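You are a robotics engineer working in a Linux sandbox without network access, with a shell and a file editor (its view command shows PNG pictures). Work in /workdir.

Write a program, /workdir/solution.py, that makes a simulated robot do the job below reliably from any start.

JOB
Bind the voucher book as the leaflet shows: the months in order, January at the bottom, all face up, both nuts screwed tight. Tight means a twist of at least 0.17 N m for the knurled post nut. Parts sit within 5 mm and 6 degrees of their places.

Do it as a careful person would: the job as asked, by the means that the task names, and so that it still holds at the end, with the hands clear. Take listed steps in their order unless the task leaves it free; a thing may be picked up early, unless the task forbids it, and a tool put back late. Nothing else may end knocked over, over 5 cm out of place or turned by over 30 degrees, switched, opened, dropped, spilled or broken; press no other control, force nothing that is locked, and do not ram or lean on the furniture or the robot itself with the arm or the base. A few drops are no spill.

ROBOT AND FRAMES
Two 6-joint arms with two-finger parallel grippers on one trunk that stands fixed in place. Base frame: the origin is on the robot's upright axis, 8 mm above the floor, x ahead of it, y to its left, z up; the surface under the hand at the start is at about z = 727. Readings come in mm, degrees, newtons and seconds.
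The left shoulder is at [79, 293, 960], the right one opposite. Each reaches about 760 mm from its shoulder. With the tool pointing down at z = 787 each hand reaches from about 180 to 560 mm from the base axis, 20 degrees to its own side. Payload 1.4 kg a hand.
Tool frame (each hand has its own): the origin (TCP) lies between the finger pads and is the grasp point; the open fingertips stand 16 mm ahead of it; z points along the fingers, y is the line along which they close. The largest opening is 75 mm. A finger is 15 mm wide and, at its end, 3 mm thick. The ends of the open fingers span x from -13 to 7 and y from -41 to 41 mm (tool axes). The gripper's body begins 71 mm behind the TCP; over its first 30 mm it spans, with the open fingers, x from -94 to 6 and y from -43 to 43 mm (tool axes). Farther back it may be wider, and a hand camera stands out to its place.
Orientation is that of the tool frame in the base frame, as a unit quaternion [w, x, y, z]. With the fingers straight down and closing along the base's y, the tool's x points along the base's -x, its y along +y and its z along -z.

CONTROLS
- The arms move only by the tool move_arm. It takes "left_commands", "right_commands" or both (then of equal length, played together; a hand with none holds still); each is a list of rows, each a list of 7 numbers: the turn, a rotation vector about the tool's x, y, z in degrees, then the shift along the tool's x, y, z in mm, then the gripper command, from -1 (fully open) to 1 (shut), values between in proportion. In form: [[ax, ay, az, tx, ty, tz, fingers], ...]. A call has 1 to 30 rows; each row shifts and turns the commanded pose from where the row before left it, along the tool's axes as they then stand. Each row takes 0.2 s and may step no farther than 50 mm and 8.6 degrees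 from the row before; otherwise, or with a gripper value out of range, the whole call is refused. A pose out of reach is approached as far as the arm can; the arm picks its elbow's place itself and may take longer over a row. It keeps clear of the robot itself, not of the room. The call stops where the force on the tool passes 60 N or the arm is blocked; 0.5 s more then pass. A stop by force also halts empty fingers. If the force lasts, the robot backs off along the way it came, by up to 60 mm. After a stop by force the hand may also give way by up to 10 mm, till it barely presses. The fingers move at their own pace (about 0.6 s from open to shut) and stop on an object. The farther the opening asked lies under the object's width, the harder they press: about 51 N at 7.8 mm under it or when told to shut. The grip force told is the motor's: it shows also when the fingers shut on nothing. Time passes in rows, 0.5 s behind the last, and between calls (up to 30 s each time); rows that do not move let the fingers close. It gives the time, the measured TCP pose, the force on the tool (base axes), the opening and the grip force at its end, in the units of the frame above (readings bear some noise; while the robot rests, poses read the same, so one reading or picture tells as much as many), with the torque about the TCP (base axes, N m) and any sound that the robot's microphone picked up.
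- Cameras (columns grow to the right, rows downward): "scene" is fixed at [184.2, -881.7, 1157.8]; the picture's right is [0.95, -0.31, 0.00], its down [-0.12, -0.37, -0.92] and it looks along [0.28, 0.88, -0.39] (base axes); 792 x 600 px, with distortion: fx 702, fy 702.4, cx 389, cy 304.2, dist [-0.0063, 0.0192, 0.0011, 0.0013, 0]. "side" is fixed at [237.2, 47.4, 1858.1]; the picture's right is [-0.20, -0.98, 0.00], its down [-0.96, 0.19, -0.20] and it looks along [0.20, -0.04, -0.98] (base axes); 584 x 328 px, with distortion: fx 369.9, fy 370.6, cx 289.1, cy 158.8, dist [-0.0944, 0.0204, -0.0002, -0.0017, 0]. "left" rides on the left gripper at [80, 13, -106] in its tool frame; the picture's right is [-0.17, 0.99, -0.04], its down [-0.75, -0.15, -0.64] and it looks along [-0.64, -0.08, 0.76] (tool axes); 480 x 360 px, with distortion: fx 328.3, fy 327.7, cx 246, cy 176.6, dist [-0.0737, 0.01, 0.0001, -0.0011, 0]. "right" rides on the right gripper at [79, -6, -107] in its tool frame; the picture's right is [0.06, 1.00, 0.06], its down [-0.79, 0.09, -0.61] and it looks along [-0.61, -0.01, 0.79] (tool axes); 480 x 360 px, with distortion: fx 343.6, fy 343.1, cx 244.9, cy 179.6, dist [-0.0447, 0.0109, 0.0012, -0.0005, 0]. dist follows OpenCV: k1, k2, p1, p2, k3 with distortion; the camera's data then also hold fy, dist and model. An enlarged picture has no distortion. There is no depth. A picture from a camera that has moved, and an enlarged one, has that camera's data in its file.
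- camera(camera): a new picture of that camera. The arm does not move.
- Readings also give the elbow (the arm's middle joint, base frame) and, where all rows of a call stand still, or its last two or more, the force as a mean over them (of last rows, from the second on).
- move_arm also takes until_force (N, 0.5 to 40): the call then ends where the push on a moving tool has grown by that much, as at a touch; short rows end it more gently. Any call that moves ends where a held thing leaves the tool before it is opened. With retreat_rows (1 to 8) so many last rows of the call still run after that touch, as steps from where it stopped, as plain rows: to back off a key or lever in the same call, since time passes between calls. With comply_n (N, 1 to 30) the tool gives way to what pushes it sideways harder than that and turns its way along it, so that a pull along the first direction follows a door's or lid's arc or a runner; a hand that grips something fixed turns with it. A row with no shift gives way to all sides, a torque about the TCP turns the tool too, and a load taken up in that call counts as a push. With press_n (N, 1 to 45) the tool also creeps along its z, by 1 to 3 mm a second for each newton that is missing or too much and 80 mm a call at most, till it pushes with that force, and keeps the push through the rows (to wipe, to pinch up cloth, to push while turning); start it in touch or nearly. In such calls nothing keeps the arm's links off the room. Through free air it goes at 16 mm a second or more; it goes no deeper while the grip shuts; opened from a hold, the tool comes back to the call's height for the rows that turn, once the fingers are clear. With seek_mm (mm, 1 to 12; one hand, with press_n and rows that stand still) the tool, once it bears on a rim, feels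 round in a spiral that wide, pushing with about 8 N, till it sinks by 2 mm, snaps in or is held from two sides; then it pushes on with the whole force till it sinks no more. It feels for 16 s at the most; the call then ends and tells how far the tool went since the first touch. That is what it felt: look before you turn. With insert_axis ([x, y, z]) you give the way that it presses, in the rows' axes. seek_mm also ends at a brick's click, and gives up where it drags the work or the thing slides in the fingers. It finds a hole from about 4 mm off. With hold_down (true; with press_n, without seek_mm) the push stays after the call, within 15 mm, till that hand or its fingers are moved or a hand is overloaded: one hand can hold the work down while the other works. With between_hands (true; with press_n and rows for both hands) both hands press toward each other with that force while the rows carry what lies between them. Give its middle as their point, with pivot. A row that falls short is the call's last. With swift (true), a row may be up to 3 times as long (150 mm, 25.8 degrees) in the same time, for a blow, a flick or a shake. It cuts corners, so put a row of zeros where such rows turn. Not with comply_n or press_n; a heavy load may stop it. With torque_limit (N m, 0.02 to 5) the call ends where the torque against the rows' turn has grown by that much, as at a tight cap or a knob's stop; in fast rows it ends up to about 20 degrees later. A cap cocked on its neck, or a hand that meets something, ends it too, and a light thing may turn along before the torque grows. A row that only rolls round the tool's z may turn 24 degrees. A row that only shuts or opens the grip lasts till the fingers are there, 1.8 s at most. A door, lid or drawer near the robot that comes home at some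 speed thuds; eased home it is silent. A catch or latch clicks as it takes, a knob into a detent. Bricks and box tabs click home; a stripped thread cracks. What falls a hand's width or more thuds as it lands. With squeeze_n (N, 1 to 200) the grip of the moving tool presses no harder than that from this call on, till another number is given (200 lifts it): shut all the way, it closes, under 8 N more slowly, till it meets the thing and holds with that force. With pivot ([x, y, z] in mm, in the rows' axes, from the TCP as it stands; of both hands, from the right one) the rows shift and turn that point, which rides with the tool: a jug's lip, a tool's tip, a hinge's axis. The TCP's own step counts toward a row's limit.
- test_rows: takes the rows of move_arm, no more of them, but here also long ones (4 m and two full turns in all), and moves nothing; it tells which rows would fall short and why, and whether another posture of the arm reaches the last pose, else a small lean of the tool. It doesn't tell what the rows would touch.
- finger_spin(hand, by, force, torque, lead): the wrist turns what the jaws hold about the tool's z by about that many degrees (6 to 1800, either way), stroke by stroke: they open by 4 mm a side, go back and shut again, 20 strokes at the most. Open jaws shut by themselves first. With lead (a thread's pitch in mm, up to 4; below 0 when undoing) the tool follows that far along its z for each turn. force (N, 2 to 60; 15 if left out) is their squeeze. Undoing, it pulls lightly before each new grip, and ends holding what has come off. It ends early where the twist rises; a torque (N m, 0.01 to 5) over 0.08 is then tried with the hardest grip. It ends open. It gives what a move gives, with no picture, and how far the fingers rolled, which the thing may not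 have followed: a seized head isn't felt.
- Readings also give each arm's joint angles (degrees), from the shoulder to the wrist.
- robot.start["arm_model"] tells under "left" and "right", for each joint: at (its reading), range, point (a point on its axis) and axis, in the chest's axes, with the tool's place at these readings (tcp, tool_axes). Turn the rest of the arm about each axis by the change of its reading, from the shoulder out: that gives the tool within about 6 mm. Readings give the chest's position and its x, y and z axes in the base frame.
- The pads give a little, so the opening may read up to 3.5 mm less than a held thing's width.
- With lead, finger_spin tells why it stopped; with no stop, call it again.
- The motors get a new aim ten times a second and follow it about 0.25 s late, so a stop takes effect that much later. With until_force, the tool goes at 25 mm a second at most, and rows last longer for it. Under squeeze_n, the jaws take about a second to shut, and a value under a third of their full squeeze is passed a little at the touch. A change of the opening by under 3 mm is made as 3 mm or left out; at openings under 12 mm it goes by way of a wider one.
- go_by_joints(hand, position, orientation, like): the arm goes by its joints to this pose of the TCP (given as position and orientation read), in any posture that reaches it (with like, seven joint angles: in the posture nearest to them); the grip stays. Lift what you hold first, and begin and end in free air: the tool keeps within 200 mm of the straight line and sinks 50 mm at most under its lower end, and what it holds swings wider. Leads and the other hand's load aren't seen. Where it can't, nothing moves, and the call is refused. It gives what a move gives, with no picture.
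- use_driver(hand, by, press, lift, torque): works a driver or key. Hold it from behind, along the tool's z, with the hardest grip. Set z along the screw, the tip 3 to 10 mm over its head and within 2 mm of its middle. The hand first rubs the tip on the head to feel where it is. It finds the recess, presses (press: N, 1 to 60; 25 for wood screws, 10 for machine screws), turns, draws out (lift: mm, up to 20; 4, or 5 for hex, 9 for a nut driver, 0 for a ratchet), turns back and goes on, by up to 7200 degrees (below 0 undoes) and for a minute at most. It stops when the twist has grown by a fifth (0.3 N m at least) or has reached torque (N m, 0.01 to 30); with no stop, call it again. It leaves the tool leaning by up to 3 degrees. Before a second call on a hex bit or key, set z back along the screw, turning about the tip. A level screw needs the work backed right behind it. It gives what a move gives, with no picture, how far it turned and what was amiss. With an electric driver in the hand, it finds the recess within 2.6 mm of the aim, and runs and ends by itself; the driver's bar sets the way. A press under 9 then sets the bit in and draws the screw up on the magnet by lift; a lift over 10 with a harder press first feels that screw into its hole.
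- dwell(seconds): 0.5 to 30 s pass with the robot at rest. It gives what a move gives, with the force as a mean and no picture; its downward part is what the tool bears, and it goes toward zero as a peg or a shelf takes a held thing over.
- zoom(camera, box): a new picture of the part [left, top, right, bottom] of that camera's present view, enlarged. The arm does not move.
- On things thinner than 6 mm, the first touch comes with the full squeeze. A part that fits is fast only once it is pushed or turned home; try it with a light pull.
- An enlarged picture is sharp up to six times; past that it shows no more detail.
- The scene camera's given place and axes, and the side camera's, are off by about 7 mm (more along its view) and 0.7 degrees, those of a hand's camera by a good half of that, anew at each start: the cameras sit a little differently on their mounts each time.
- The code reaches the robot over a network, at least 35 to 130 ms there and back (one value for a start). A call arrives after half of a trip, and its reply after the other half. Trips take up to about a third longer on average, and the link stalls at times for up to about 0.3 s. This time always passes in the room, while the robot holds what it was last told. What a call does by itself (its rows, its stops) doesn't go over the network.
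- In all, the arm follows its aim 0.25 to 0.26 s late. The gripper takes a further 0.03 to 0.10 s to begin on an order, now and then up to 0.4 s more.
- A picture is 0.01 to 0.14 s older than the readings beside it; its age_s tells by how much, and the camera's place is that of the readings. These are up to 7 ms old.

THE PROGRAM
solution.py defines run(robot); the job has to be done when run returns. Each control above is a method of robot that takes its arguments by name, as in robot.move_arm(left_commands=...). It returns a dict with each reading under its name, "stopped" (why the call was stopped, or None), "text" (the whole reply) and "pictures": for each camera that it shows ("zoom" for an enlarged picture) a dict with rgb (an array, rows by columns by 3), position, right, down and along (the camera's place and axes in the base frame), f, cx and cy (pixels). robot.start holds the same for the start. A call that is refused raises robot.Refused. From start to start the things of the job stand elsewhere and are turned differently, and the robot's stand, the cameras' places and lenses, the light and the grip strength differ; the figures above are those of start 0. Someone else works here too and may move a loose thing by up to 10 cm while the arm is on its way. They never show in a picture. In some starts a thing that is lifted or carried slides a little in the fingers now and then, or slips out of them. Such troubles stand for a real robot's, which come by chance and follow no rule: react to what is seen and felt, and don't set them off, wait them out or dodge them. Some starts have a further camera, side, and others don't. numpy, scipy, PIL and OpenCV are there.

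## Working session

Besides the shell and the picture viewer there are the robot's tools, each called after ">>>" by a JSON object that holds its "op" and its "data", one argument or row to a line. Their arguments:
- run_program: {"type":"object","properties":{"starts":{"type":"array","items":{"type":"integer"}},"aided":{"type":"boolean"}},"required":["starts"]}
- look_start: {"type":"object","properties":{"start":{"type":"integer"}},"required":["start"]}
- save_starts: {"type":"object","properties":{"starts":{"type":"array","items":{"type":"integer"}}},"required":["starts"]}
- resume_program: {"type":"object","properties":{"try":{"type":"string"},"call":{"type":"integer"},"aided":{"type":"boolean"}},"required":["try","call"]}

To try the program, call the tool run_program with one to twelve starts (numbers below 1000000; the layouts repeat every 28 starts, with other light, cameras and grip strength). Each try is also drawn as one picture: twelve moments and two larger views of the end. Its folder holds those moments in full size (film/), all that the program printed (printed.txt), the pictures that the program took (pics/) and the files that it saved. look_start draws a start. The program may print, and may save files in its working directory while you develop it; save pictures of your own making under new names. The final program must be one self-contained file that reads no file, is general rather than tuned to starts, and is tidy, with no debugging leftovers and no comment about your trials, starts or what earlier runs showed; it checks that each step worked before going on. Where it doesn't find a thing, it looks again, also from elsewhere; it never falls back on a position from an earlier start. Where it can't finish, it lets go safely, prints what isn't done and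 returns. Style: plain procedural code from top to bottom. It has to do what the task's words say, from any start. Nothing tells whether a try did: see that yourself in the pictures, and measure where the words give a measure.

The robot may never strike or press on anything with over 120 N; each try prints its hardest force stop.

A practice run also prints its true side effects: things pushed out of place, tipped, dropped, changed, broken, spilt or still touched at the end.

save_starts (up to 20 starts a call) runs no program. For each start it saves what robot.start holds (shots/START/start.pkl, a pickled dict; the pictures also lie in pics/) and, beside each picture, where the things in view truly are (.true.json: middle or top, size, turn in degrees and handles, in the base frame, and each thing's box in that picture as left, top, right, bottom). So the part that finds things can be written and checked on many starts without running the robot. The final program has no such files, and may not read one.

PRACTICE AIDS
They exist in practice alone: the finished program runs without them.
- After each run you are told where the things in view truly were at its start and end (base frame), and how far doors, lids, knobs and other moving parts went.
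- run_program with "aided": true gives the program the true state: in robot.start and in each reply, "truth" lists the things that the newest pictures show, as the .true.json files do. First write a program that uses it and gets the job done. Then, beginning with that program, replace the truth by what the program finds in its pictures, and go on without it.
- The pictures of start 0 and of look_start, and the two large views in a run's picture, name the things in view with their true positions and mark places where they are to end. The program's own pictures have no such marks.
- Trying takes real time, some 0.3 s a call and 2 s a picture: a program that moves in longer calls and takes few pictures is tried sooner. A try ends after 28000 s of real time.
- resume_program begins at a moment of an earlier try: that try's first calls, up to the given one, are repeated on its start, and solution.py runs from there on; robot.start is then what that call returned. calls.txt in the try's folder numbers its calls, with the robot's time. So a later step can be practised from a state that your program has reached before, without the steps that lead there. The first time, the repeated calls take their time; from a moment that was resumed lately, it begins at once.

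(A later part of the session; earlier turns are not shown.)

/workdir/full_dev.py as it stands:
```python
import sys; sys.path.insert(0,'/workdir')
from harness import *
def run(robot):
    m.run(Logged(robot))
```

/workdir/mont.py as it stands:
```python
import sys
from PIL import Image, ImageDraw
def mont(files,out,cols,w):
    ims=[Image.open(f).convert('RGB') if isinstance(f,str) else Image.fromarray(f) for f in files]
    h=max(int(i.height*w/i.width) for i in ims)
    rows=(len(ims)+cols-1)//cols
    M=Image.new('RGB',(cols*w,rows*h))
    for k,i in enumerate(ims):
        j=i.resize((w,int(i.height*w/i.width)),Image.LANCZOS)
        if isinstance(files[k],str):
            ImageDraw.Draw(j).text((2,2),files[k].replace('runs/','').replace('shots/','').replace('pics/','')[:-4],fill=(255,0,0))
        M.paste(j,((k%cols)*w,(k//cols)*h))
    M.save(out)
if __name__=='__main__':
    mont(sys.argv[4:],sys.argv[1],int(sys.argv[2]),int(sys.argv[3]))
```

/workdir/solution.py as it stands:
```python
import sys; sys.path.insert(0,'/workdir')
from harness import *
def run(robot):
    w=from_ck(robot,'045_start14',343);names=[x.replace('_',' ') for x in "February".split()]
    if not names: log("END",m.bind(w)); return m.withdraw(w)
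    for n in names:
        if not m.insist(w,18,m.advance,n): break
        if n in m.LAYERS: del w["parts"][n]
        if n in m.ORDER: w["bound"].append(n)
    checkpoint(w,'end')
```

```bash
cd /workdir; cat src/h_look.py src/i_act.py
```

```text
# ---------------------------------------------------------------- looking

def survey(w, nudge=0.0):
    """Pictures of the whole table from both hands."""
    pictures = []
    for hand in HANDS:
        use(w, hand)
        travel(w, hand, park_pose(w, hand), FULL_OPENING)
        for pose in survey_poses(w, hand, nudge):
            follow(w, hand, swing(w[hand], aimed(w, hand), pose) + [pose])
            pictures.append(snap(w, hand))
    return pictures


def view_pose(w, hand, pose, distance):
    """A pose from which the hand's camera looks at a part as steeply and freely as it can."""
    arm, boxes, mount = w[hand], room(w), w[hand]["mount"]
    focus = apply(mount, np.array([0, -0.17, 1]) * distance)
    free = free_view(arm["lens"], mount, FULL_OPENING)
    ring = apply(pose, [(x, y, 0) for x in (-62, -30, 0, 30, 72) for y in (-28, 0, 28)])
    inward, options = bearing(arm["base"] - pose[:3, 3]), []
    for turn, pitch, lean in itertools.product(range(-120, 121, 20), (30, 15, 0, -15), range(0, 51, 10)):
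        tool = tool_pose(pose[:3, 3], inward + turn, 0, math.copysign(lean, turn)) @ frame(rot(y=pitch)) @ frame(None, -focus)
        camera = tool @ mount
        slant = math.degrees(math.acos((camera[2, 3] - pose[2, 3]) / norm(camera[:3, 3] - pose[:3, 3])))
        hidden = 1 - sample(free, pixels(arm["lens"], apply(inv(camera), ring))).mean()
        options.append((max(slant, 12) + 60 * hidden + 0.06 * norm(rotvec(inv(tool) @ aimed(w, hand))), tool))
    for _, tool in sorted(options, key=lambda option: option[0]):
        if slack(arm, tool) > 4 and clearance(w, hand, boxes, tool, FULL_OPENING) > 18:
            return tool
    return park_pose(w, hand) if distance > 400 else view_pose(w, hand, pose, distance + 50)


def by_the_posts(w, pose, reach=90):
    return norm(pose[:2, 3] - w["parts"]["back"][:2, 3]) < reach


def on_posts(w, picture, name):
    """Looks for a part on the posts by its print, and notes its pose if it is there."""
    kind, depth = kind_of(name), (POSTS[0, 2] - stack_height(w)) * w["scale"]
    guesses = [seat(w, kind, height) @ frame(rot(droop, 0, turn))
               for height in np.arange(-depth, 4, 4) for droop in (0, 14) for turn in (-3, 0, 3)]
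    score, pose = find_print(picture, kind, w["scale"], w["prints"][name], guesses)
    log("PRINT", name, round(float(score), 2), difference(w["parts"][name], pose))
    if score > SAME_PRINT:
        w["parts"][name] = pose
    return score > SAME_PRINT


def is_part(w, picture, name, found):
    """Whether a fit shows this very part."""
    kind, pose, scale = kind_of(name), found["pose"], w["scale"]
    if any(kind_of(other) == kind and other != name and norm((pose - at)[:3, 3]) < 18 for other, at in w["parts"].items()):
        return False
    if kind in PRINTED and by_the_posts(w, pose, 50):
        return name in w["prints"] and find_print(picture, kind, scale, w["prints"][name], [pose])[0] > SAME_PRINT
    if kind == "nut":
        return True
    if found["score"] < 0.7 or pose[2, 3] > w["table"] + 45 and not by_the_posts(w, pose, 50):
        return False
    if kind == "bundle":
        costs, unmoved = month_costs([picture], pose, scale), norm((pose - w["parts"][name])[:2, 3]) < 25
        return costs[MONTHS.index(name)] <= min(costs.min(), 2.5) + unmoved
    return True


def recognise(w, picture, name, reach, turn=None):
    """Looks for a part round its last place, and notes its pose and its print if it is there."""
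    kind, last, scale = kind_of(name), w["parts"][name], w["scale"]
    if name in w["prints"] and by_the_posts(w, last, 60) and on_posts(w, picture, name):
        return True
    yaws = None if turn is None or kind == "nut" else bearing(last[:3, 0]) + np.arange(-turn, turn + 1, 3)
    lifts = [0]
    if kind == "nut":
        lifts += [(SIZE["back"][2] + stack_height(w) + over_bar) * scale for over_bar in (-SIZE["bar"][2], 3)]
    if name in LAYERS:
        others = [-3, 10, *range(stack_height(w) + 7, 130 * by_the_posts(w, last), 12)]
        lifts = [last[2, 3] - resting(w, kind)]
        lifts += [lift * scale for lift in others if abs(lift * scale - lifts[0]) > 5]
    for lift in lifts:
        for found in candidates(w, [picture], kind, (*last[:2, 3], resting(w, kind) + lift), reach, 5, yaws):
            if is_part(w, picture, name, found):
                log("SEEN", name, round(found["score"], 2), difference(last, found["pose"]))
                w["parts"][name] = found["pose"]
                if kind in PRINTED and (name not in w["prints"] or min(found["score"], found["seen"]) > 0.8):
                    w["prints"][name] = relief(picture, kind, scale, found["pose"])
                return True
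    return False


def wide_views(w, hand, pose):
    """Pictures of the surroundings of a pose, one after the other."""
    for step in ((0, 0, 0), (-50, 80, 0), (50, 80, 0), (50, -80, 0), (-50, -80, 0)):
        travel(w, hand, view_pose(w, hand, shifted(pose, step), 300), FULL_OPENING)
        yield snap(w, hand)


def look(w, hand, name, tool=None):
    """Finds a loose part from close by; if it has gone, searches round its place and then the whole table."""
    use(w, hand)
    for _ in range(3):
        last = w["parts"][name]
        travel(w, hand, view_pose(w, hand, last, 195) if tool is None else tool, FULL_OPENING)
        close, tool = snap(w, hand), None
        if recognise(w, close, name, 40, 24) or recognise(w, close, name, 130):
            if norm(w["parts"][name][:3, 3] - last[:3, 3]) < 35:
                for other in neighbours(w, name, 125):
                    if sample(close["free"], project(close, apply(w["parts"][other], corners(kind_of(other), 1)))).sum() > 2:
                        recognise(w, close, other, 50, 30)
                return
        elif not any(recognise(w, picture, name, 190) for picture in wide_views(w, hand, last)):
            w["surveys"] += 1
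            if w["surveys"] <= MOST_SURVEYS:
                w["parts"].update(find_parts(w, survey(w), [part for part in ORDER if part not in w["bound"]]))
            break
    raise RuntimeError(f"{name} wasn't where it had been")


def find_book(w, picture):
    """Looks for the book by the topmost print or by its bare back, and notes its pose if it is there."""
    printed, scale = [name for name in w["bound"] if name in w["prints"]], w["scale"]
    if not printed:
        return recognise(w, picture, "back", 130)
    kind, height = kind_of(printed[-1]), sum(SIZE[kind_of(name)][2] for name in printed) * scale
    top = shifted(w["parts"]["back"], height * UP)
    guesses = [pose @ turn for _, pose in search([picture], kind, scale, top[:3, 3], 130) for turn in (np.eye(4), HALF_TURN)]
    score, pose = find_print(picture, kind, scale, w["prints"][printed[-1]], guesses + [top])
    log("BOOK", round(float(score), 2), difference(top, pose))
    if score > 0.8:
        w["parts"]["back"] = levelled(pose, np.clip(top[2, 3], pose[2, 3] - 2, pose[2, 3] + 4) - height)
    return score > 0.8


def off_its_post(w, name):
    return w["parts"][name][:3, 3] - post_tips(w)[NUTS.index(name)]


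def on_its_post(w, name):
    return off_its_post(w, name)[2] > 0 and norm(off_its_post(w, name)[:2]) < 15


def look_at_book(w):
    """Finds the book anew; the nuts that are on it go along."""
    mounted = [name for name in NUTS if name in w["bound"] or on_its_post(w, name)]
    use(w, BINDER)
    for _ in range(3):
        last = w["parts"]["back"]
        top = shifted(last, stack_height(w) * w["scale"] * UP)
        travel(w, BINDER, view_pose(w, BINDER, top, 300 - stack_height(w)), FULL_OPENING)
        if not any(find_book(w, picture) for picture in itertools.chain([snap(w, BINDER)], wide_views(w, BINDER, top))):
            break
        for name in mounted:
            w["parts"][name] = shifted(w["parts"][name], -off_its_post(w, name) * (1, 1, 0))
        if norm((w["parts"]["back"] - last)[:3, 3]) < 30:
            return
    raise RuntimeError("the book isn't to be seen")


# ---------------------------------------------------------------- moving parts on the table

def width_of(w, name):
    return (5.7 if name == "back" else SIZE[kind_of(name)][1]) * w["scale"]


def holds(w, hand, name):
    return -5.5 < opening(w, hand) - width_of(w, name) < 3 and w["reply"][hand + "_finger_force"] > 1.0


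def bear(w, hand, least, most):
    """Moves the tool up or down till it presses on what is under it with between least and most newtons."""
    for _ in range(5):
        force = w["reply"][hand + "_wrist_force"][2]
        if least <= force <= most:
            return
        straight(w, hand, shifted(aimed(w, hand), np.clip((force - (least + most) / 2) / 3.5, -5, 4) * UP))


def straddle(w, hand, name, grip):
    """Lowers the open fingers round a part till they barely touch; tells whether they got down beside it."""
    kind, tool = kind_of(name), w["parts"][name] @ grip
    travel(w, hand, shifted(tool, LIFT * UP), spread(w, kind))
    straight(w, hand, shifted(tool, 14 * UP))
    trim(w, hand)
    straight(w, hand, shifted(tool, -DIG[kind] * UP), 6)
    bear(w, hand, -3, 3.2)
    log("STRADDLE", (here(w, hand) - tool)[:3, 3])
    return (here(w, hand) - tool)[2, 3] < 6


def line_up(w, hand, name):
    """Corrects a part's pose by a look from the hand that hovers over it."""
    picture, kind, last = snap(w, hand), kind_of(name), w["parts"][name]
    yaws = bearing(last[:3, 0]) + np.arange(-9, 10, 3)
    guesses = [pose for lift in (0, 5) for _, pose in search([picture], kind, w["scale"], last[:3, 3] + lift * UP, 30, yaws)]
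    best = max((fit([picture], kind, w["scale"], pose, 2, 5) for pose in guesses + [last]), key=lambda result: result["score"])
    log("LINE UP", round(best["score"], 2), round(best["seen"], 2), (best["pose"] - last)[:3, 3])
    if best["score"] > 0.62:
        w["parts"][name] = levelled(best["pose"], best["pose"][2, 3])


def take(w, hand, name, grip):
    """Grips a part lightly."""
    arm, kind, width = w[hand], kind_of(name), width_of(w, name)
    if not straddle(w, hand, name, grip):
        rise(w, hand, 24)
        line_up(w, hand, name)
        straddle(w, hand, name, grip)
    fingers(w, hand, max(0, width - BITE[kind]), squeeze_n=SQUEEZE[kind])
    log("GRIP", name, hand, round(opening(w, hand) / w["scale"], 1), w["reply"][hand + "_finger_force"], (here(w, hand) - w["parts"][name] @ grip)[:3, 3], round(grip[2, 0], 2))
    for share in (0.65, 0.55, 0.45):
        if kind not in PRINTED or abs(opening(w, hand) - width) < 1.3:
            break
        bowed = opening(w, hand) < width
        fingers(w, hand, width + 5, squeeze_n=15)
        fingers(w, hand, width - BITE[kind], squeeze_n=SQUEEZE[kind] * (share if bowed else 1.5))
        log("GRIP AGAIN", round(opening(w, hand) / w["scale"], 1), w["reply"][hand + "_finger_force"])
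    if not holds(w, hand, name):
        raise RuntimeError(f"the fingers missed {name}")
    arm.update(load=name, held=inv(grip))


def pick(w, hand, name, grip):
    take(w, hand, name, grip)
    over_posts = post_tips(w)[0, 2] + 20 - w["parts"][name][2, 3]
    among_posts = name != "back" and by_the_posts(w, w["parts"][name], 60)
    straight(w, hand, shifted(w["parts"][name] @ grip, max(LIFT, over_posts * among_posts) * UP), 12)


def let_go(w, hand):
    """Opens the fingers and notes where that leaves the part."""
    arm, name = w[hand], w[hand]["load"]
    w["parts"][name], arm["load"] = levelled(here(w, hand) @ arm["held"], resting(w, kind_of(name))), None
    fingers(w, hand, spread(w, kind_of(name)))


def rise(w, hand, height=LIFT):
    straight(w, hand, raised(w[hand], aimed(w, hand), aimed(w, hand)[2, 3] + height), 20)


def put(w, hand, spot):
    tool = spot @ inv(w[hand]["held"])
    travel(w, hand, shifted(tool, LIFT * UP))
    straight(w, hand, tool, 8)
    let_go(w, hand)
    rise(w, hand)


def carry(w, hand, name, grip, spot):
    pick(w, hand, name, grip)
    put(w, hand, spot)


def drag(w, hand, name, grip, spot):
    take(w, hand, name, grip)
    straight(w, hand, shifted(spot @ grip, 3 * UP), 10)
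    let_go(w, hand)
    rise(w, hand)


def push(w, hand, name, way, end, press):
    fingers(w, hand, 0, squeeze_n=200)
    travel(w, hand, shifted(way[0], LIFT * UP))
    straight(w, hand, shifted(way[0], 14 * UP))
    trim(w, hand)
    w["parts"][name] = end
    straight(w, hand, shifted(way[0], -press * UP), 6)
    for pose in way[1:]:
        straight(w, hand, shifted(pose, -press * UP), 6)
        trim(w, hand, 0.3, (1, 1, 0))
    straight(w, hand, shifted(way[-1], 0.5 * (way[-2] - way[-1])[:3, 3] + 6 * UP))
    rise(w, hand)
    trim(w, hand)


# ---------------------------------------------------------------- binding

def see_load(w):
    """Measures how the part sits in the binding hand."""
    arm, picture = w[BINDER], snap(w, BINDER)
    kind, results = kind_of(arm["load"]), []
    for slide, turn in ((0, 0), (-7, 0), (7, 0), (0, 12), (0, -12), (-14, 0), (14, 0)):
        result = {"pose": picture["tool"] @ arm["held"] @ frame(rot(y=turn), (slide, 0, 0))}
        for _ in range(2):
            result = fit([picture], kind, w["scale"], result["pose"], 4, 4)
        results.append((min(result["score"], result["groups"][4:].max()), result["pose"]))
        if results[-1][0] > 0.85:
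            break
    score, pose = max(results, key=lambda rated: rated[0])
    log("HELD", round(score, 2), difference(picture["tool"] @ arm["held"], pose))
    if score < 0.6:
        raise RuntimeError(f"{arm['load']} sits badly in the fingers")
    arm["held"] = inv(picture["tool"]) @ pose
    return picture


def post_tips(w):
    return apply(w["parts"]["back"], POSTS * w["scale"])


def seat(w, kind, height):
    """The pose of a part whose holes are in line with the posts, with its underside at a height over their tips."""
    book, scale = w["parts"]["back"], w["scale"]
    return book @ frame(None, (0, (POSTS[0, 1] - HOLES[kind][0][1]) * scale, (POSTS[0, 2] + SIZE[kind][2]) * scale + height))


def peek_pose(w):
    """The pose nearest to threading from which both tips show past the fingers and the held part."""
    arm, name = w[BINDER], w[BINDER]["load"]
    free = free_view(arm["lens"], arm["mount"], opening(w, BINDER))
    for low, high in blocks(w, name):
        box = apply(inv(arm["mount"]) @ arm["held"], np.array(list(itertools.product(*zip(low, high)))) * w["scale"])
        cv2.fillConvexPoly(free, cv2.convexHull(pixels(arm["lens"], box).round().astype(np.int32)), 0)
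    rings = np.array([tip + 7 * rot(z=angle)[:, 0] for tip in post_tips(w) for angle in range(0, 360, 45)])
    steps = [hinge("z", turn, (x, y, 0)) for turn in range(-25, 11, 5) for x in range(-60, 61, 6) for y in range(-70, 31, 5)]
    for step in sorted(steps, key=lambda step: norm(apply(step, POSTS) - POSTS).sum()):
        tool = seat(w, kind_of(name), 12) @ step @ inv(arm["held"])
        if sample(free, pixels(arm["lens"], apply(inv(tool @ arm["mount"]), rings))).min() > 0.9 and slack(arm, tool) > 0:
            return tool
    raise RuntimeError("the posts can't be seen past the part")


def close_up(w, picture, point):
    """An enlarged picture round a point that the binding hand's camera sees."""
    half = np.array([60, 45])
    middle = np.clip(project(picture, point), half, picture["rgb"].shape[1::-1] - half)
    return snap(w, BINDER, (*middle - half, *middle + half))


def see_tips(w, picture):
    """Corrects the book's pose from the tips of its posts; their spacing tells how far away they are."""
    found = [find_tip(close_up(w, picture, guess), guess, w["scale"]) for guess in post_tips(w)]
    (near, far), scores = zip(*found)
    eye, stretch = picture["camera"][:3, 3], norm(POSTS[1] - POSTS[0]) * w["scale"] / norm(far - near)
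    log("TIPS", np.array([near, far] - post_tips(w))[:, :2].ravel(), np.array(scores), round(80 / stretch, 1))
    if min(scores) < 0.27 or abs(stretch - 1) > 0.035:
        return False
    middle = eye + stretch * ((near + far) / 2 - eye)
    w["parts"]["back"] = hinge("z", bearing(far - near), middle) @ frame(None, -POSTS.mean(0) * w["scale"])
    return True


def hole_offsets(w):
    """Where the lower ends of the held part's holes are, from the tips of the posts."""
    holes = hole_points(w, kind_of(w[BINDER]["load"]), 1)
    return apply(here(w, BINDER) @ w[BINDER]["held"], holes) - post_tips(w)


def feel_down(w, tool, depth, radius):
    """Lowers the tool in small circles, so that a hole that is a little off finds its post."""
    circles = [shifted(tool, radius * math.sin(math.pi * share) ** 0.5 * rot(z=900 * share)[:, 0] - depth * share * UP)
               for share in np.linspace(0.05, 0.999, 18)]
    follow(w, BINDER, circles)


def thread(w, name):
    """Brings the holes of the held part over both posts; tells whether that worked."""
    arm, kind = w[BINDER], kind_of(name)
    travel(w, BINDER, shifted(peek_pose(w), 16 * UP))
    for retry in range(4):
        if retry == 0:
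            see_load(w)
        straight(w, BINDER, peek_pose(w), 15)
        trim(w, BINDER)
        if not see_tips(w, see_load(w)):
            return False
        for height in (8, 5, 3):
            straight(w, BINDER, seat(w, kind, height) @ inv(arm["held"]), 15)
            trim(w, BINDER, 0.5)
        log("OVER", hole_offsets(w).ravel())
        feel_down(w, seat(w, kind, 2) @ inv(arm["held"]), 7, 1.2 + 0.5 * retry)
        see_load(w)
        log("DOWN", hole_offsets(w).ravel())
        if hole_offsets(w)[:, 2].max() < -1.5:
            feel_down(w, seat(w, kind, -5) @ inv(arm["held"]), 9, 0.8)
            see_load(w)
            log("DEEP", hole_offsets(w).ravel())
            if hole_offsets(w)[:, 2].max() < -9.5:
                return True
        straight(w, BINDER, shifted(aimed(w, BINDER), (12 - hole_offsets(w)[:, 2].min()) * UP), 5)
    return False


def height_on_posts(w, name):
    """How far over its place on the stack a part is, at each of its holes; None if it isn't on both posts."""
    kind = kind_of(name)
    holes = apply(inv(w["parts"]["back"]) @ w["parts"][name], np.pad(HOLES[kind], ((0, 0), (0, 1))) * w["scale"]) / w["scale"]
    holes = holes[holes[:, 0].argsort()] - SIZE[kind][2] * UP
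    if norm((holes - POSTS)[:, :2]).max() > 7:
        return None
    return holes[:, 2] - stack_height(w)


def in_place(w, name):
    heights = height_on_posts(w, name)
    log("HEIGHTS", heights)
    return heights is not None and heights.mean() < 3.5 and heights.max() < 6


def press_down(w, name):
    """Pushes a part that hangs on the posts down with the shut fingers, beginning at its higher end."""
    book, scale, heights = w["parts"]["back"], w["scale"], height_on_posts(w, name)
    top = POSTS[heights.argmax()] * (0.6, 1, 1) + 20 * UP
    bottom = (0, POSTS[0, 1], max(stack_height(w) + SIZE[kind_of(name)][2] - 2, POSTS[0, 2] - 62))
    ways = [[book @ tool_pose(np.multiply(point, scale), heading) @ frame(None, (0, 0, -16)) for point in (top, bottom)]
            for heading in (-90, 90)]
    start, end = max(ways, key=lambda way: slack(w[BINDER], way[0]))
    use(w, BINDER)
    fingers(w, BINDER, 0, squeeze_n=200)
    travel(w, BINDER, start)
    w["parts"][name] = shifted(w["parts"][name], -heights.mean() * scale * UP)
    straight(w, BINDER, end, 5, until_force=35)
    straight(w, BINDER, shifted(end, (start[2, 3] - end[2, 3]) * UP))


def lay_on(w, name):
    """Threads the held part, leads it down the posts, lets go and tells whether it lies on the stack."""
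    arm, kind = w[BINDER], kind_of(name)
    if not thread(w, name):
        free_hands(w)
        look_at_book(w)
        return False
    room_left = (POSTS[0, 2] - stack_height(w)) * w["scale"]
    depth = min(room_left - 2, 60)
    # A part that slips here is on the posts already and is best left to slide down them.
    attempt(w, straight, BINDER, seat(w, kind, -depth) @ inv(arm["held"]), 6)
    let_go(w, BINDER)
    w["parts"][name] = seat(w, kind, -room_left)
    rise(w, BINDER, depth + 24)
    return recognise(w, snap(w, BINDER), name, 14, 6) and in_place(w, name)
```

```bash
cd /workdir; cat src/ii_nuts.py src/j_run.py harness.py; cat S L R P
```

```text
# ---------------------------------------------------------------- the nuts

def see_nut(w, picture, guess, reach):
    """The pose of a nut near the fingers, and the enlarged picture that it is taken from."""
    for pose in [pose for _, pose in search([picture], "nut", w["scale"], guess[:3, 3], reach, most=2)] + [guess]:
        enlarged = close_up(w, picture, pose[:3, 3] - 5 * UP)
        for _ in range(2):
            result = fit([enlarged], "nut", w["scale"], pose, 1, 1.5)
            pose = result["pose"]
        log("NUT", round(result["score"], 2), (pose - guess)[:3, 3], (inv(picture["tool"]) @ pose)[:3, 3])
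        if result["score"] > 0.65:
            return pose, enlarged
    raise RuntimeError("the nut isn't between the fingers")


def held_upright(w):
    """Whether the held nut has its collar down, which leaves its top plain between the bore and the rim."""
    picture = snap(w, BINDER)
    pose, enlarged = see_nut(w, picture, picture["tool"] @ w[BINDER]["held"], 9)
    spokes = np.array([np.outer(np.arange(5, 10, 0.5), rot(z=angle)[:, 0]) for angle in range(0, 360, 10)])
    tones = sample(cv2.GaussianBlur(enlarged["tone"], (0, 0), 1.5), project(enlarged, apply(pose, spokes * w["scale"])))
    return np.median(np.abs(np.diff(tones.mean(2))).max(1)) < 0.13


def turn_over(w, name):
    """Takes the held nut to a free spot and rolls it over there, gripping it anew while it stands on its rim."""
    boxes, now = room(w, name), aimed(w, BINDER)

    def tool(spot, pitch, height):
        return tool_pose((*spot[:2, 3], w["table"] + height), bearing(spot[:3, 0]), pitch) @ frame(None, (0, 0, -9))

    w["turns"] += 1
    spot = free_spot(w, name, lambda spot: norm(difference(now, tool(spot, 0, 0))) + abs(spot[0, 3] - 480),
                     lambda spot: all(can_grip(w, BINDER, name, tool(spot, pitch, 9), boxes, 8) for pitch in (30, 0, -47)))
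    if spot is None:
        raise RuntimeError("there is no room to turn the nut over")
    travel(w, BINDER, tool(spot, 0, LIFT + 9))
    straight(w, BINDER, tool(spot, 0, 8), 8)
    w["parts"][name], w[BINDER]["load"] = spot, None
    for before, after in ((8, 12.5), (12, 11)):
        fingers(w, BINDER, width_of(w, name) + 8)
        straight(w, BINDER, tool(spot, 30, before))
        fingers(w, BINDER, 0)
        follow(w, BINDER, line(tool(spot, 30, 22), tool(spot, -47, 22)) + [tool(spot, -47, after)])
    fingers(w, BINDER, spread(w, "nut"))
    rise(w, BINDER)


def turned(w, pose, angle):
    """The tool's pose after it has turned a nut clockwise by an angle."""
    return frame(rot(z=-angle) @ pose[:3, :3], pose[:3, 3] - angle / 360 * LEAD * w["scale"] * UP)


def over_post(w, name, height, angle=0.0):
    """The tool's pose that has the held nut at a height over its post, and turned clockwise by an angle."""
    tool = nut_pose(w, post_tips(w)[NUTS.index(name)], STROKE / 2 - angle)
    underside = apply(tool @ w[BINDER]["held"], -SIZE["nut"][2] * w["scale"] * UP)
    return shifted(tool, tool[:3, 3] + height * UP - underside)


def start_nut(w, name):
    """Sets the held nut on its post, gives it half a turn and tries by a light pull whether the thread has taken."""
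    arm, post = w[BINDER], NUTS.index(name)
    if w["turns"] < MOST_TURNS and not held_upright(w):
        turn_over(w, name)
        return False
    travel(w, BINDER, over_post(w, name, 22))
    for retry in range(4):
        straight(w, BINDER, over_post(w, name, 30), 5)
        free_pull = -w["reply"][BINDER + "_wrist_force"][2]
        picture, guess = snap(w, BINDER), post_tips(w)[post]
        arm["held"] = inv(picture["tool"]) @ see_nut(w, picture, picture["tool"] @ arm["held"], 9)[0]
        tip, score = find_tip(close_up(w, picture, guess), guess, w["scale"])
        log("TIP", tip - guess, round(score, 2))
        if score < 0.27:
            break
        w["parts"]["back"] = shifted(w["parts"]["back"], tip - guess)
        for height in (18, 11, 7, 4.5):
            straight(w, BINDER, over_post(w, name, height), 15)
            trim(w, BINDER, 0.5)
        log("OVER", hole_offsets(w)[post])
        feel_down(w, over_post(w, name, 3), 6 + retry, 1.2 + 0.5 * retry)
        bear(w, BINDER, 4, 10)
        log("DOWN", hole_offsets(w)[post], w["reply"][BINDER + "_wrist_force"][2])
        pressed = (aimed(w, BINDER) - over_post(w, name, 0))[2, 3] - LEAD / 2
        follow(w, BINDER, [over_post(w, name, pressed, angle) for angle in range(12, STROKE + 1, 12)], swift=True)
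        for lift in (4, 6, 8, 10):
            straight(w, BINDER, over_post(w, name, pressed + lift, STROKE), 2)
            log("PULL", free_pull, w["reply"][BINDER + "_wrist_force"][2], hole_offsets(w)[post])
            if -w["reply"][BINDER + "_wrist_force"][2] > free_pull + 2.2:
                straight(w, BINDER, over_post(w, name, pressed + 2, STROKE), 3)
                seated = here(w, BINDER) @ arm["held"]
                let_go(w, BINDER)
                w["parts"][name] = frame(None, seated[:3, 3])
                return True
        rise(w, BINDER, 16)
        follow(w, BINDER, [over_post(w, name, 22, angle) for angle in range(STROKE, -1, -20)], swift=True)
    free_hands(w)
    look_at_book(w)
    return False


def reach_for_nut(w, name):
    """Brings the open fingers round a nut on its post, turned back for a stroke, and gives the tool's pose there."""
    def tool():
        return nut_pose(w, w["parts"][name][:3, 3] + 5.5 * UP, STROKE / 2)

    if norm(aimed(w, BINDER)[:3, 3] - tool()[:3, 3]) > 15:
        look_at_book(w)
        travel(w, BINDER, shifted(tool(), 22 * UP), spread(w, "nut"))
        w["parts"][name] = see_nut(w, snap(w, BINDER), w["parts"][name], 25)[0]
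    back = STROKE / 2 - wrap(bearing(aimed(w, BINDER)[:3, 0]) - bearing(tool()[:3, 0]) + STROKE / 2)
    angles = np.linspace(back, 0, 2 + int(abs(back) / 21))[1:]
    follow(w, BINDER, [aimed(w, BINDER)] + [turned(w, tool(), angle) for angle in angles], spread(w, "nut"), swift=True)
    for _ in range(3):
        step = (see_nut(w, snap(w, BINDER), w["parts"][name], 25)[0] - w["parts"][name])[:3, 3]
        w["parts"][name] = shifted(w["parts"][name], step / 2 if norm(step) < 4 else step)
        w["parts"]["back"] = shifted(w["parts"]["back"], off_its_post(w, name) * (1, 1, 0))
        if norm(step) < 4:
            break
        straight(w, BINDER, tool())
    return tool()


def tighten(w, name):
    """Turns a nut in small steps, pressing the book to the table; tells whether the twist was reached."""
    straight(w, BINDER, turned(w, reach_for_nut(w, name), 28))
    fingers(w, BINDER, 0, squeeze_n=200)
    free = aimed(w, BINDER)
    bear(w, BINDER, 17, 30)
    pressed = aimed(w, BINDER)
    for angle in range(7, 120, 7):
        follow(w, BINDER, [turned(w, pressed, angle)])
        twist = w["reply"][BINDER + "_moment"][2]
        if twist > TWIST:
            break
    log("TWIST", twist, angle)
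    follow(w, BINDER, [turned(w, free, angle - 6)] * 3, spread(w, "nut"))
    if twist > TWIST:
        rise(w, BINDER)
    return twist > TWIST


def screw_down(w, name):
    """Turns a nut down its thread, bearing on it so that the book stays put; tells whether it is tight on the bar."""
    free_strokes = 0
    for _ in range(24):
        tool = reach_for_nut(w, name)
        gap = (w["parts"][name] - w["parts"]["back"])[2, 3] - (stack_height(w) + SIZE["nut"][2]) * w["scale"]
        log("GAP", round(gap, 1))
        stroke = [turned(w, shifted(tool, -(5 if angle < STROKE else 0) * UP), angle) for angle in range(0, STROKE + 1, 20)]
        if not follow(w, BINDER, [aimed(w, BINDER)] + stroke, 0, swift=True, squeeze_n=SQUEEZE["nut"], torque_limit=0.12):
            w["parts"][name] = turned(w, w["parts"][name], STROKE)
            free_strokes += 1
        elif (gap < 4 or free_strokes > 6) and tighten(w, name):
            return True
    return False

# ---------------------------------------------------------------- the job

def prepare(w, pictures):
    """Adds a survey to the pictures, calibrates the arms and finds the parts; tells whether all were found."""
    names = ("back",) + ORDER
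    pictures += survey(w, 25 if pictures else 0)
    if adjust(w, pictures):
        w["parts"] = find_parts(w, pictures, names)
        rack = rack_under(w, w["parts"])
        if rack is not None:
            w["parts"]["rack"] = rack
    return all(name in w["parts"] for name in names)


def advance(w, name):
    """Takes the next step toward binding a part, after a fresh look; tells whether the part is in its place."""
    if name in LAYERS and by_the_posts(w, w["parts"][name], 60):
        look(w, BINDER, name, seat(w, "bundle", 30) @ binding_grasps(w, "bundle")[0])
        if in_place(w, name):
            return True
        if height_on_posts(w, name) is not None:
            press_down(w, name)
            return False
    if name in NUTS:
        look_at_book(w)
        if by_the_posts(w, w["parts"][name], 70):
            look(w, BINDER, name)
        if on_its_post(w, name):
            return screw_down(w, name)
    nearer = HANDS[int(w["parts"][name][1, 3] < 0)]
    deed, hand, part, plan = next_step(w, name, [nearer, OTHER[nearer]])
    for first in (True, False):
        look(w, hand, part, shifted(w["parts"][part] @ plan[0], 55 * UP) if deed == "bind" else None)
        seen = hand, part
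        deed, hand, part, plan = next_step(w, name, [hand, OTHER[hand]] if first else [hand])
        if seen == (hand, part):
            break
    else:
        return False
    log("STEP", part, deed, hand)
    if deed == "bind":
        pick(w, hand, name, *plan)
        return start_nut(w, name) and screw_down(w, name) if name in NUTS else lay_on(w, name)
    if deed == "look":
        raise RuntimeError(f"there is no way to get at {name}")
    {"carry": carry, "drag": drag, "push": push}[deed](w, hand, part, *plan)
    if part == "back":
        look_at_book(w)
        return suits_binding(w, w["parts"]["back"])
    return False


def free_hands(w):
    """Lifts the hands clear and puts down what they still hold."""
    for hand in HANDS:
        arm = w[hand]
        if arm["load"] and not holds(w, hand, arm["load"]):
            let_go(w, hand)
        elif not arm["load"] and opening(w, hand) > 3 and w["reply"][hand + "_finger_force"] > 1:
            fingers(w, hand, min(FULL_OPENING, opening(w, hand) + 15), squeeze_n=200)
        height = 175 if "back" not in w["parts"] or by_the_posts(w, aimed(w, hand), 80) else 70
        rise(w, hand, max(0, w["table"] + height - aimed(w, hand)[2, 3]))
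        if arm["load"]:
            name, grip, now, boxes = arm["load"], inv(arm["held"]), aimed(w, hand) @ arm["held"], room(w, arm["load"])
            spot = free_spot(w, name, lambda spot: norm(difference(now, spot)),
                             lambda spot: can_grip(w, hand, name, spot @ grip, boxes, 10))
            put(w, hand, w["parts"][name] if spot is None else spot)
    return True


def attempt(w, action, *arguments):
    """Tells whether an action succeeded, or gives None if it ended in a mishap."""
    try:
        return bool(action(w, *arguments))
    except (RuntimeError, w["robot"].Refused) as mishap:
        log("MISHAP", mishap)
        w["mishap"] = str(mishap)
        return None


def insist(w, times, action, *arguments):
    """Repeats an action till it succeeds, and frees the hands after each mishap."""
    for _ in range(times):
        checkpoint(w, arguments)
        outcome = attempt(w, action, *arguments)
        if outcome:
            return True
        if outcome is None and not any(attempt(w, free_hands) for _ in range(4)):
            break
    return False


def withdraw(w):
    free_hands(w)
    for hand in HANDS:
        use(w, hand)
    return True


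def bind(w):
    """Builds the book from the back up; gives what is left to do."""
    if not w["bound"] and not insist(w, MOST_STEPS, advance, "back"):
        return "the back isn't within reach, so nothing is bound"
    for name in ORDER[len(w["bound"]):]:
        if not insist(w, MOST_STEPS, advance, name):
            return "not bound are " + ", ".join(ORDER[len(w["bound"]):])
        if name in LAYERS:
            del w["parts"][name]
        w["bound"].append(name)
    # The second nut presses the bundles together, which takes the load off the first.
    return None if insist(w, 5, tighten, NUTS[0]) else "the first nut may be loose"


def run(robot):
    w = begin(robot)
    if insist(w, 2, prepare, []):
        undone = bind(w)
    else:
        undone = "nothing is bound; not found are " + ", ".join(name for name in ("back",) + ORDER if name not in w["parts"])
    if not insist(w, 2, withdraw):
        print("The hands couldn't be withdrawn.")
    print(f"Not done: {undone}. Last mishap: {w['mishap']}." if undone else "The book is bound and both nuts are tight.")
"""Development wrapper: logs every call, keeps truth, writes checkpoints."""
from dev import *
import traceback
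LOG=[None]
def log(*a):
    if LOG[0] is None: LOG[0]=open('log.txt','w')
    print(*a,file=LOG[0],flush=True)
class Logged:
    def __init__(s,robot,n=0):
        LOG[0]=None
        s.r=robot; s.start=robot.start; s.Refused=robot.Refused; s.n=n; s.T={}; s.raw={}; s.note(robot.start)
    def note(s,rep):
        if rep.get('truth'):
            s.last=rep['truth']
            s.T.update(things(rep['truth']))
            s.raw.update({(t['name'].split()[0].capitalize() if 'bundle' in t['name'] else t['name'].split()[-1]):dict(t,n=s.n) for t in rep['truth']})
    def __getattr__(s,name):
        def call(**k):
            rep=getattr(s.r,name)(**k); s.n+=1; s.note(rep)
            if name in('camera','zoom'): log(f'  #{s.n} {name} {k}'); return rep
            hs=[h for h in m.HANDS if h+'_commands' in k or k.get('hand')==h] or m.HANDS
            o={a:b for a,b in k.items() if 'commands' not in a}
            for h in hs:
                if h+'_position' in rep:
                    log(f"  #{s.n} t={rep['clock']:.1f} {name} {h[0]} n={len(k.get(h+'_commands',[]))} {o or ''} p={rep[h+'_position']} F={rep.get(h+'_mean force',rep[h+'_wrist_force'])} M={rep[h+'_moment']} gap={rep[h+'_opening']} grip={rep[h+'_finger_force']} {rep['stopped'] or ''}",{a:b for a,b in rep.items() if not a.startswith(('left_','right_','chest','left joints','right joints','stopped')) and a not in('stopped','text','clock','pictures','truth')} or '')
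            if name!='move_arm': log('     ',[l for l in rep['text'].split('\n') if not l.startswith(('left_','right_','chest','clock'))])
            return rep
        return call
def save(x,name): pickle.dump(x,open(name,'wb'))
def tr(robot,n):
    t=robot.raw.get(n); return None if t is None else (n,t['n'],t['centre'],t['yaw'],t['tilt'],t['foot_top_z'])
m.log=log
def after_survey(robot,s):
    import t10
    w,pics,T=None,None,None
    st,pics,T=pickle.load(open(f'/workdir/runs/007_start{s}/survey.pkl','rb'))
    w=pickle.load(open(f'/workdir/runs/007_start{s}/w.pkl','rb')); w0=m.begin(Fake(st))
    for h in m.HANDS: w[h]['aim']=m.to_read(w0[h],m.park_pose(w0,h))
    w['robot']=Logged(robot,72); w['reply']=robot.start
    return w,[fat(p,w) for p in pics],T
def checkpoint(w,name):
    R=w['robot'];log('CK',R.n,str(name)[:22].replace(chr(10),''),round(time.time()-T0));save({k:v for k,v in w.items() if k not in('robot','reply')},f'ck{R.n}.pkl')
T0=time.time()
m.checkpoint=checkpoint
if not hasattr(m,'snap0'):
    m.snap0=m.snap
    def snap(w,hand,box=None):
        p=m.snap0(w,hand,box);os.makedirs('p',exist_ok=True);q=slim(p);q['n']=w['robot'].n;save(q,f"p/{q['n']}.pkl");return p
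    m.snap=snap
def from_ck(robot,run,n):
    w=pickle.load(open(glob.glob(f'/workdir/runs/{run}*/ck{n}.pkl')[0],'rb'));w['robot']=Logged(robot,n);w['reply']=robot.start;w.setdefault('surveys',0);w.setdefault('turns',0);w.setdefault('mishap','');w.setdefault('prints',{});[w[h].setdefault('stand',np.eye(4)) for h in m.HANDS];return w
def surveyed(robot,s):
    w,pics,T=after_survey(robot,s);st=pickle.load(open(f'/workdir/runs/007_start{s}/survey.pkl','rb'))[0];w0=m.begin(Fake(st))
    for h in m.HANDS: w[h]={**w0[h],**w[h]}
    w['bound']=[];w['parts']['rack']=m.rack_under(w,w['parts']);return w
#!/bin/bash
d=$(ls -d /workdir/runs/* | tail -1); [ -n "$1" ] && d=$(ls -d /workdir/runs/$1 | tail -1)
sed 's/  */ /g; s/\[ /[/g' $d/log.txt | grep -E "^[A-Z]|stopped|out of reach|sound|heard" | cut -c1-${W:-170}
#!/bin/bash
d=$(ls -d /workdir/runs/* | tail -1); [ -n "$1" ] && d=$(ls -d /workdir/runs/$1 | tail -1)
sed 's/  */ /g; s/move_arm //; s/M=\[[^]]*\]//' $d/log.txt | grep -v -E "camera|zoom" | cut -c1-${W:-220}
#!/bin/bash
# ./R run call [parts...]: driver that resumes from a checkpoint
run=$1; n=$2; shift; shift
cat > /workdir/solution.py <<F
import sys; sys.path.insert(0,'/workdir')
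from harness import *
def run(robot):
    w=from_ck(robot,'$run',$n);names=[x.replace('_',' ') for x in "$*".split()]
    if not names: log("END",m.bind(w)); return m.withdraw(w)
    for n in names:
        if not m.insist(w,18,m.advance,n): break
        if n in m.LAYERS: del w["parts"][n]
        if n in m.ORDER: w["bound"].append(n)
    checkpoint(w,'end')
F
#!/usr/bin/env python
import sys; sys.path.insert(0,'/workdir')
import glob,pickle,cv2,os
from mont import mont
d=sorted(glob.glob('/workdir/runs/'+sys.argv[1]))[-1];ns=[]
for a in sys.argv[2].split(','):
    a=a.split('-');ns+=range(int(a[0]),int(a[-1])+1)
ims=[]
for n in ns:
    if os.path.exists(f'{d}/p/{n}.pkl'):
        im=pickle.load(open(f'{d}/p/{n}.pkl','rb'))['rgb'].copy();cv2.putText(im,str(n),(5,25),0,.9,(255,0,0),2);ims.append(im)
mont(ims,'/workdir/v/a.jpg',int(sys.argv[3]) if len(sys.argv)>3 else 5,int(sys.argv[4]) if len(sys.argv)>4 else 300)
```

```bash
cd /workdir; cp -r src bak/src_049; cp full_dev.py solution.py; python dev.py; python -c "import ast;ast.parse(open('main.py').read())"; df -h /workdir | tail -1; du -sh runs
```

```text
/dev/vda        252G  8.1G   74G  10% /
6.7G	runs
```

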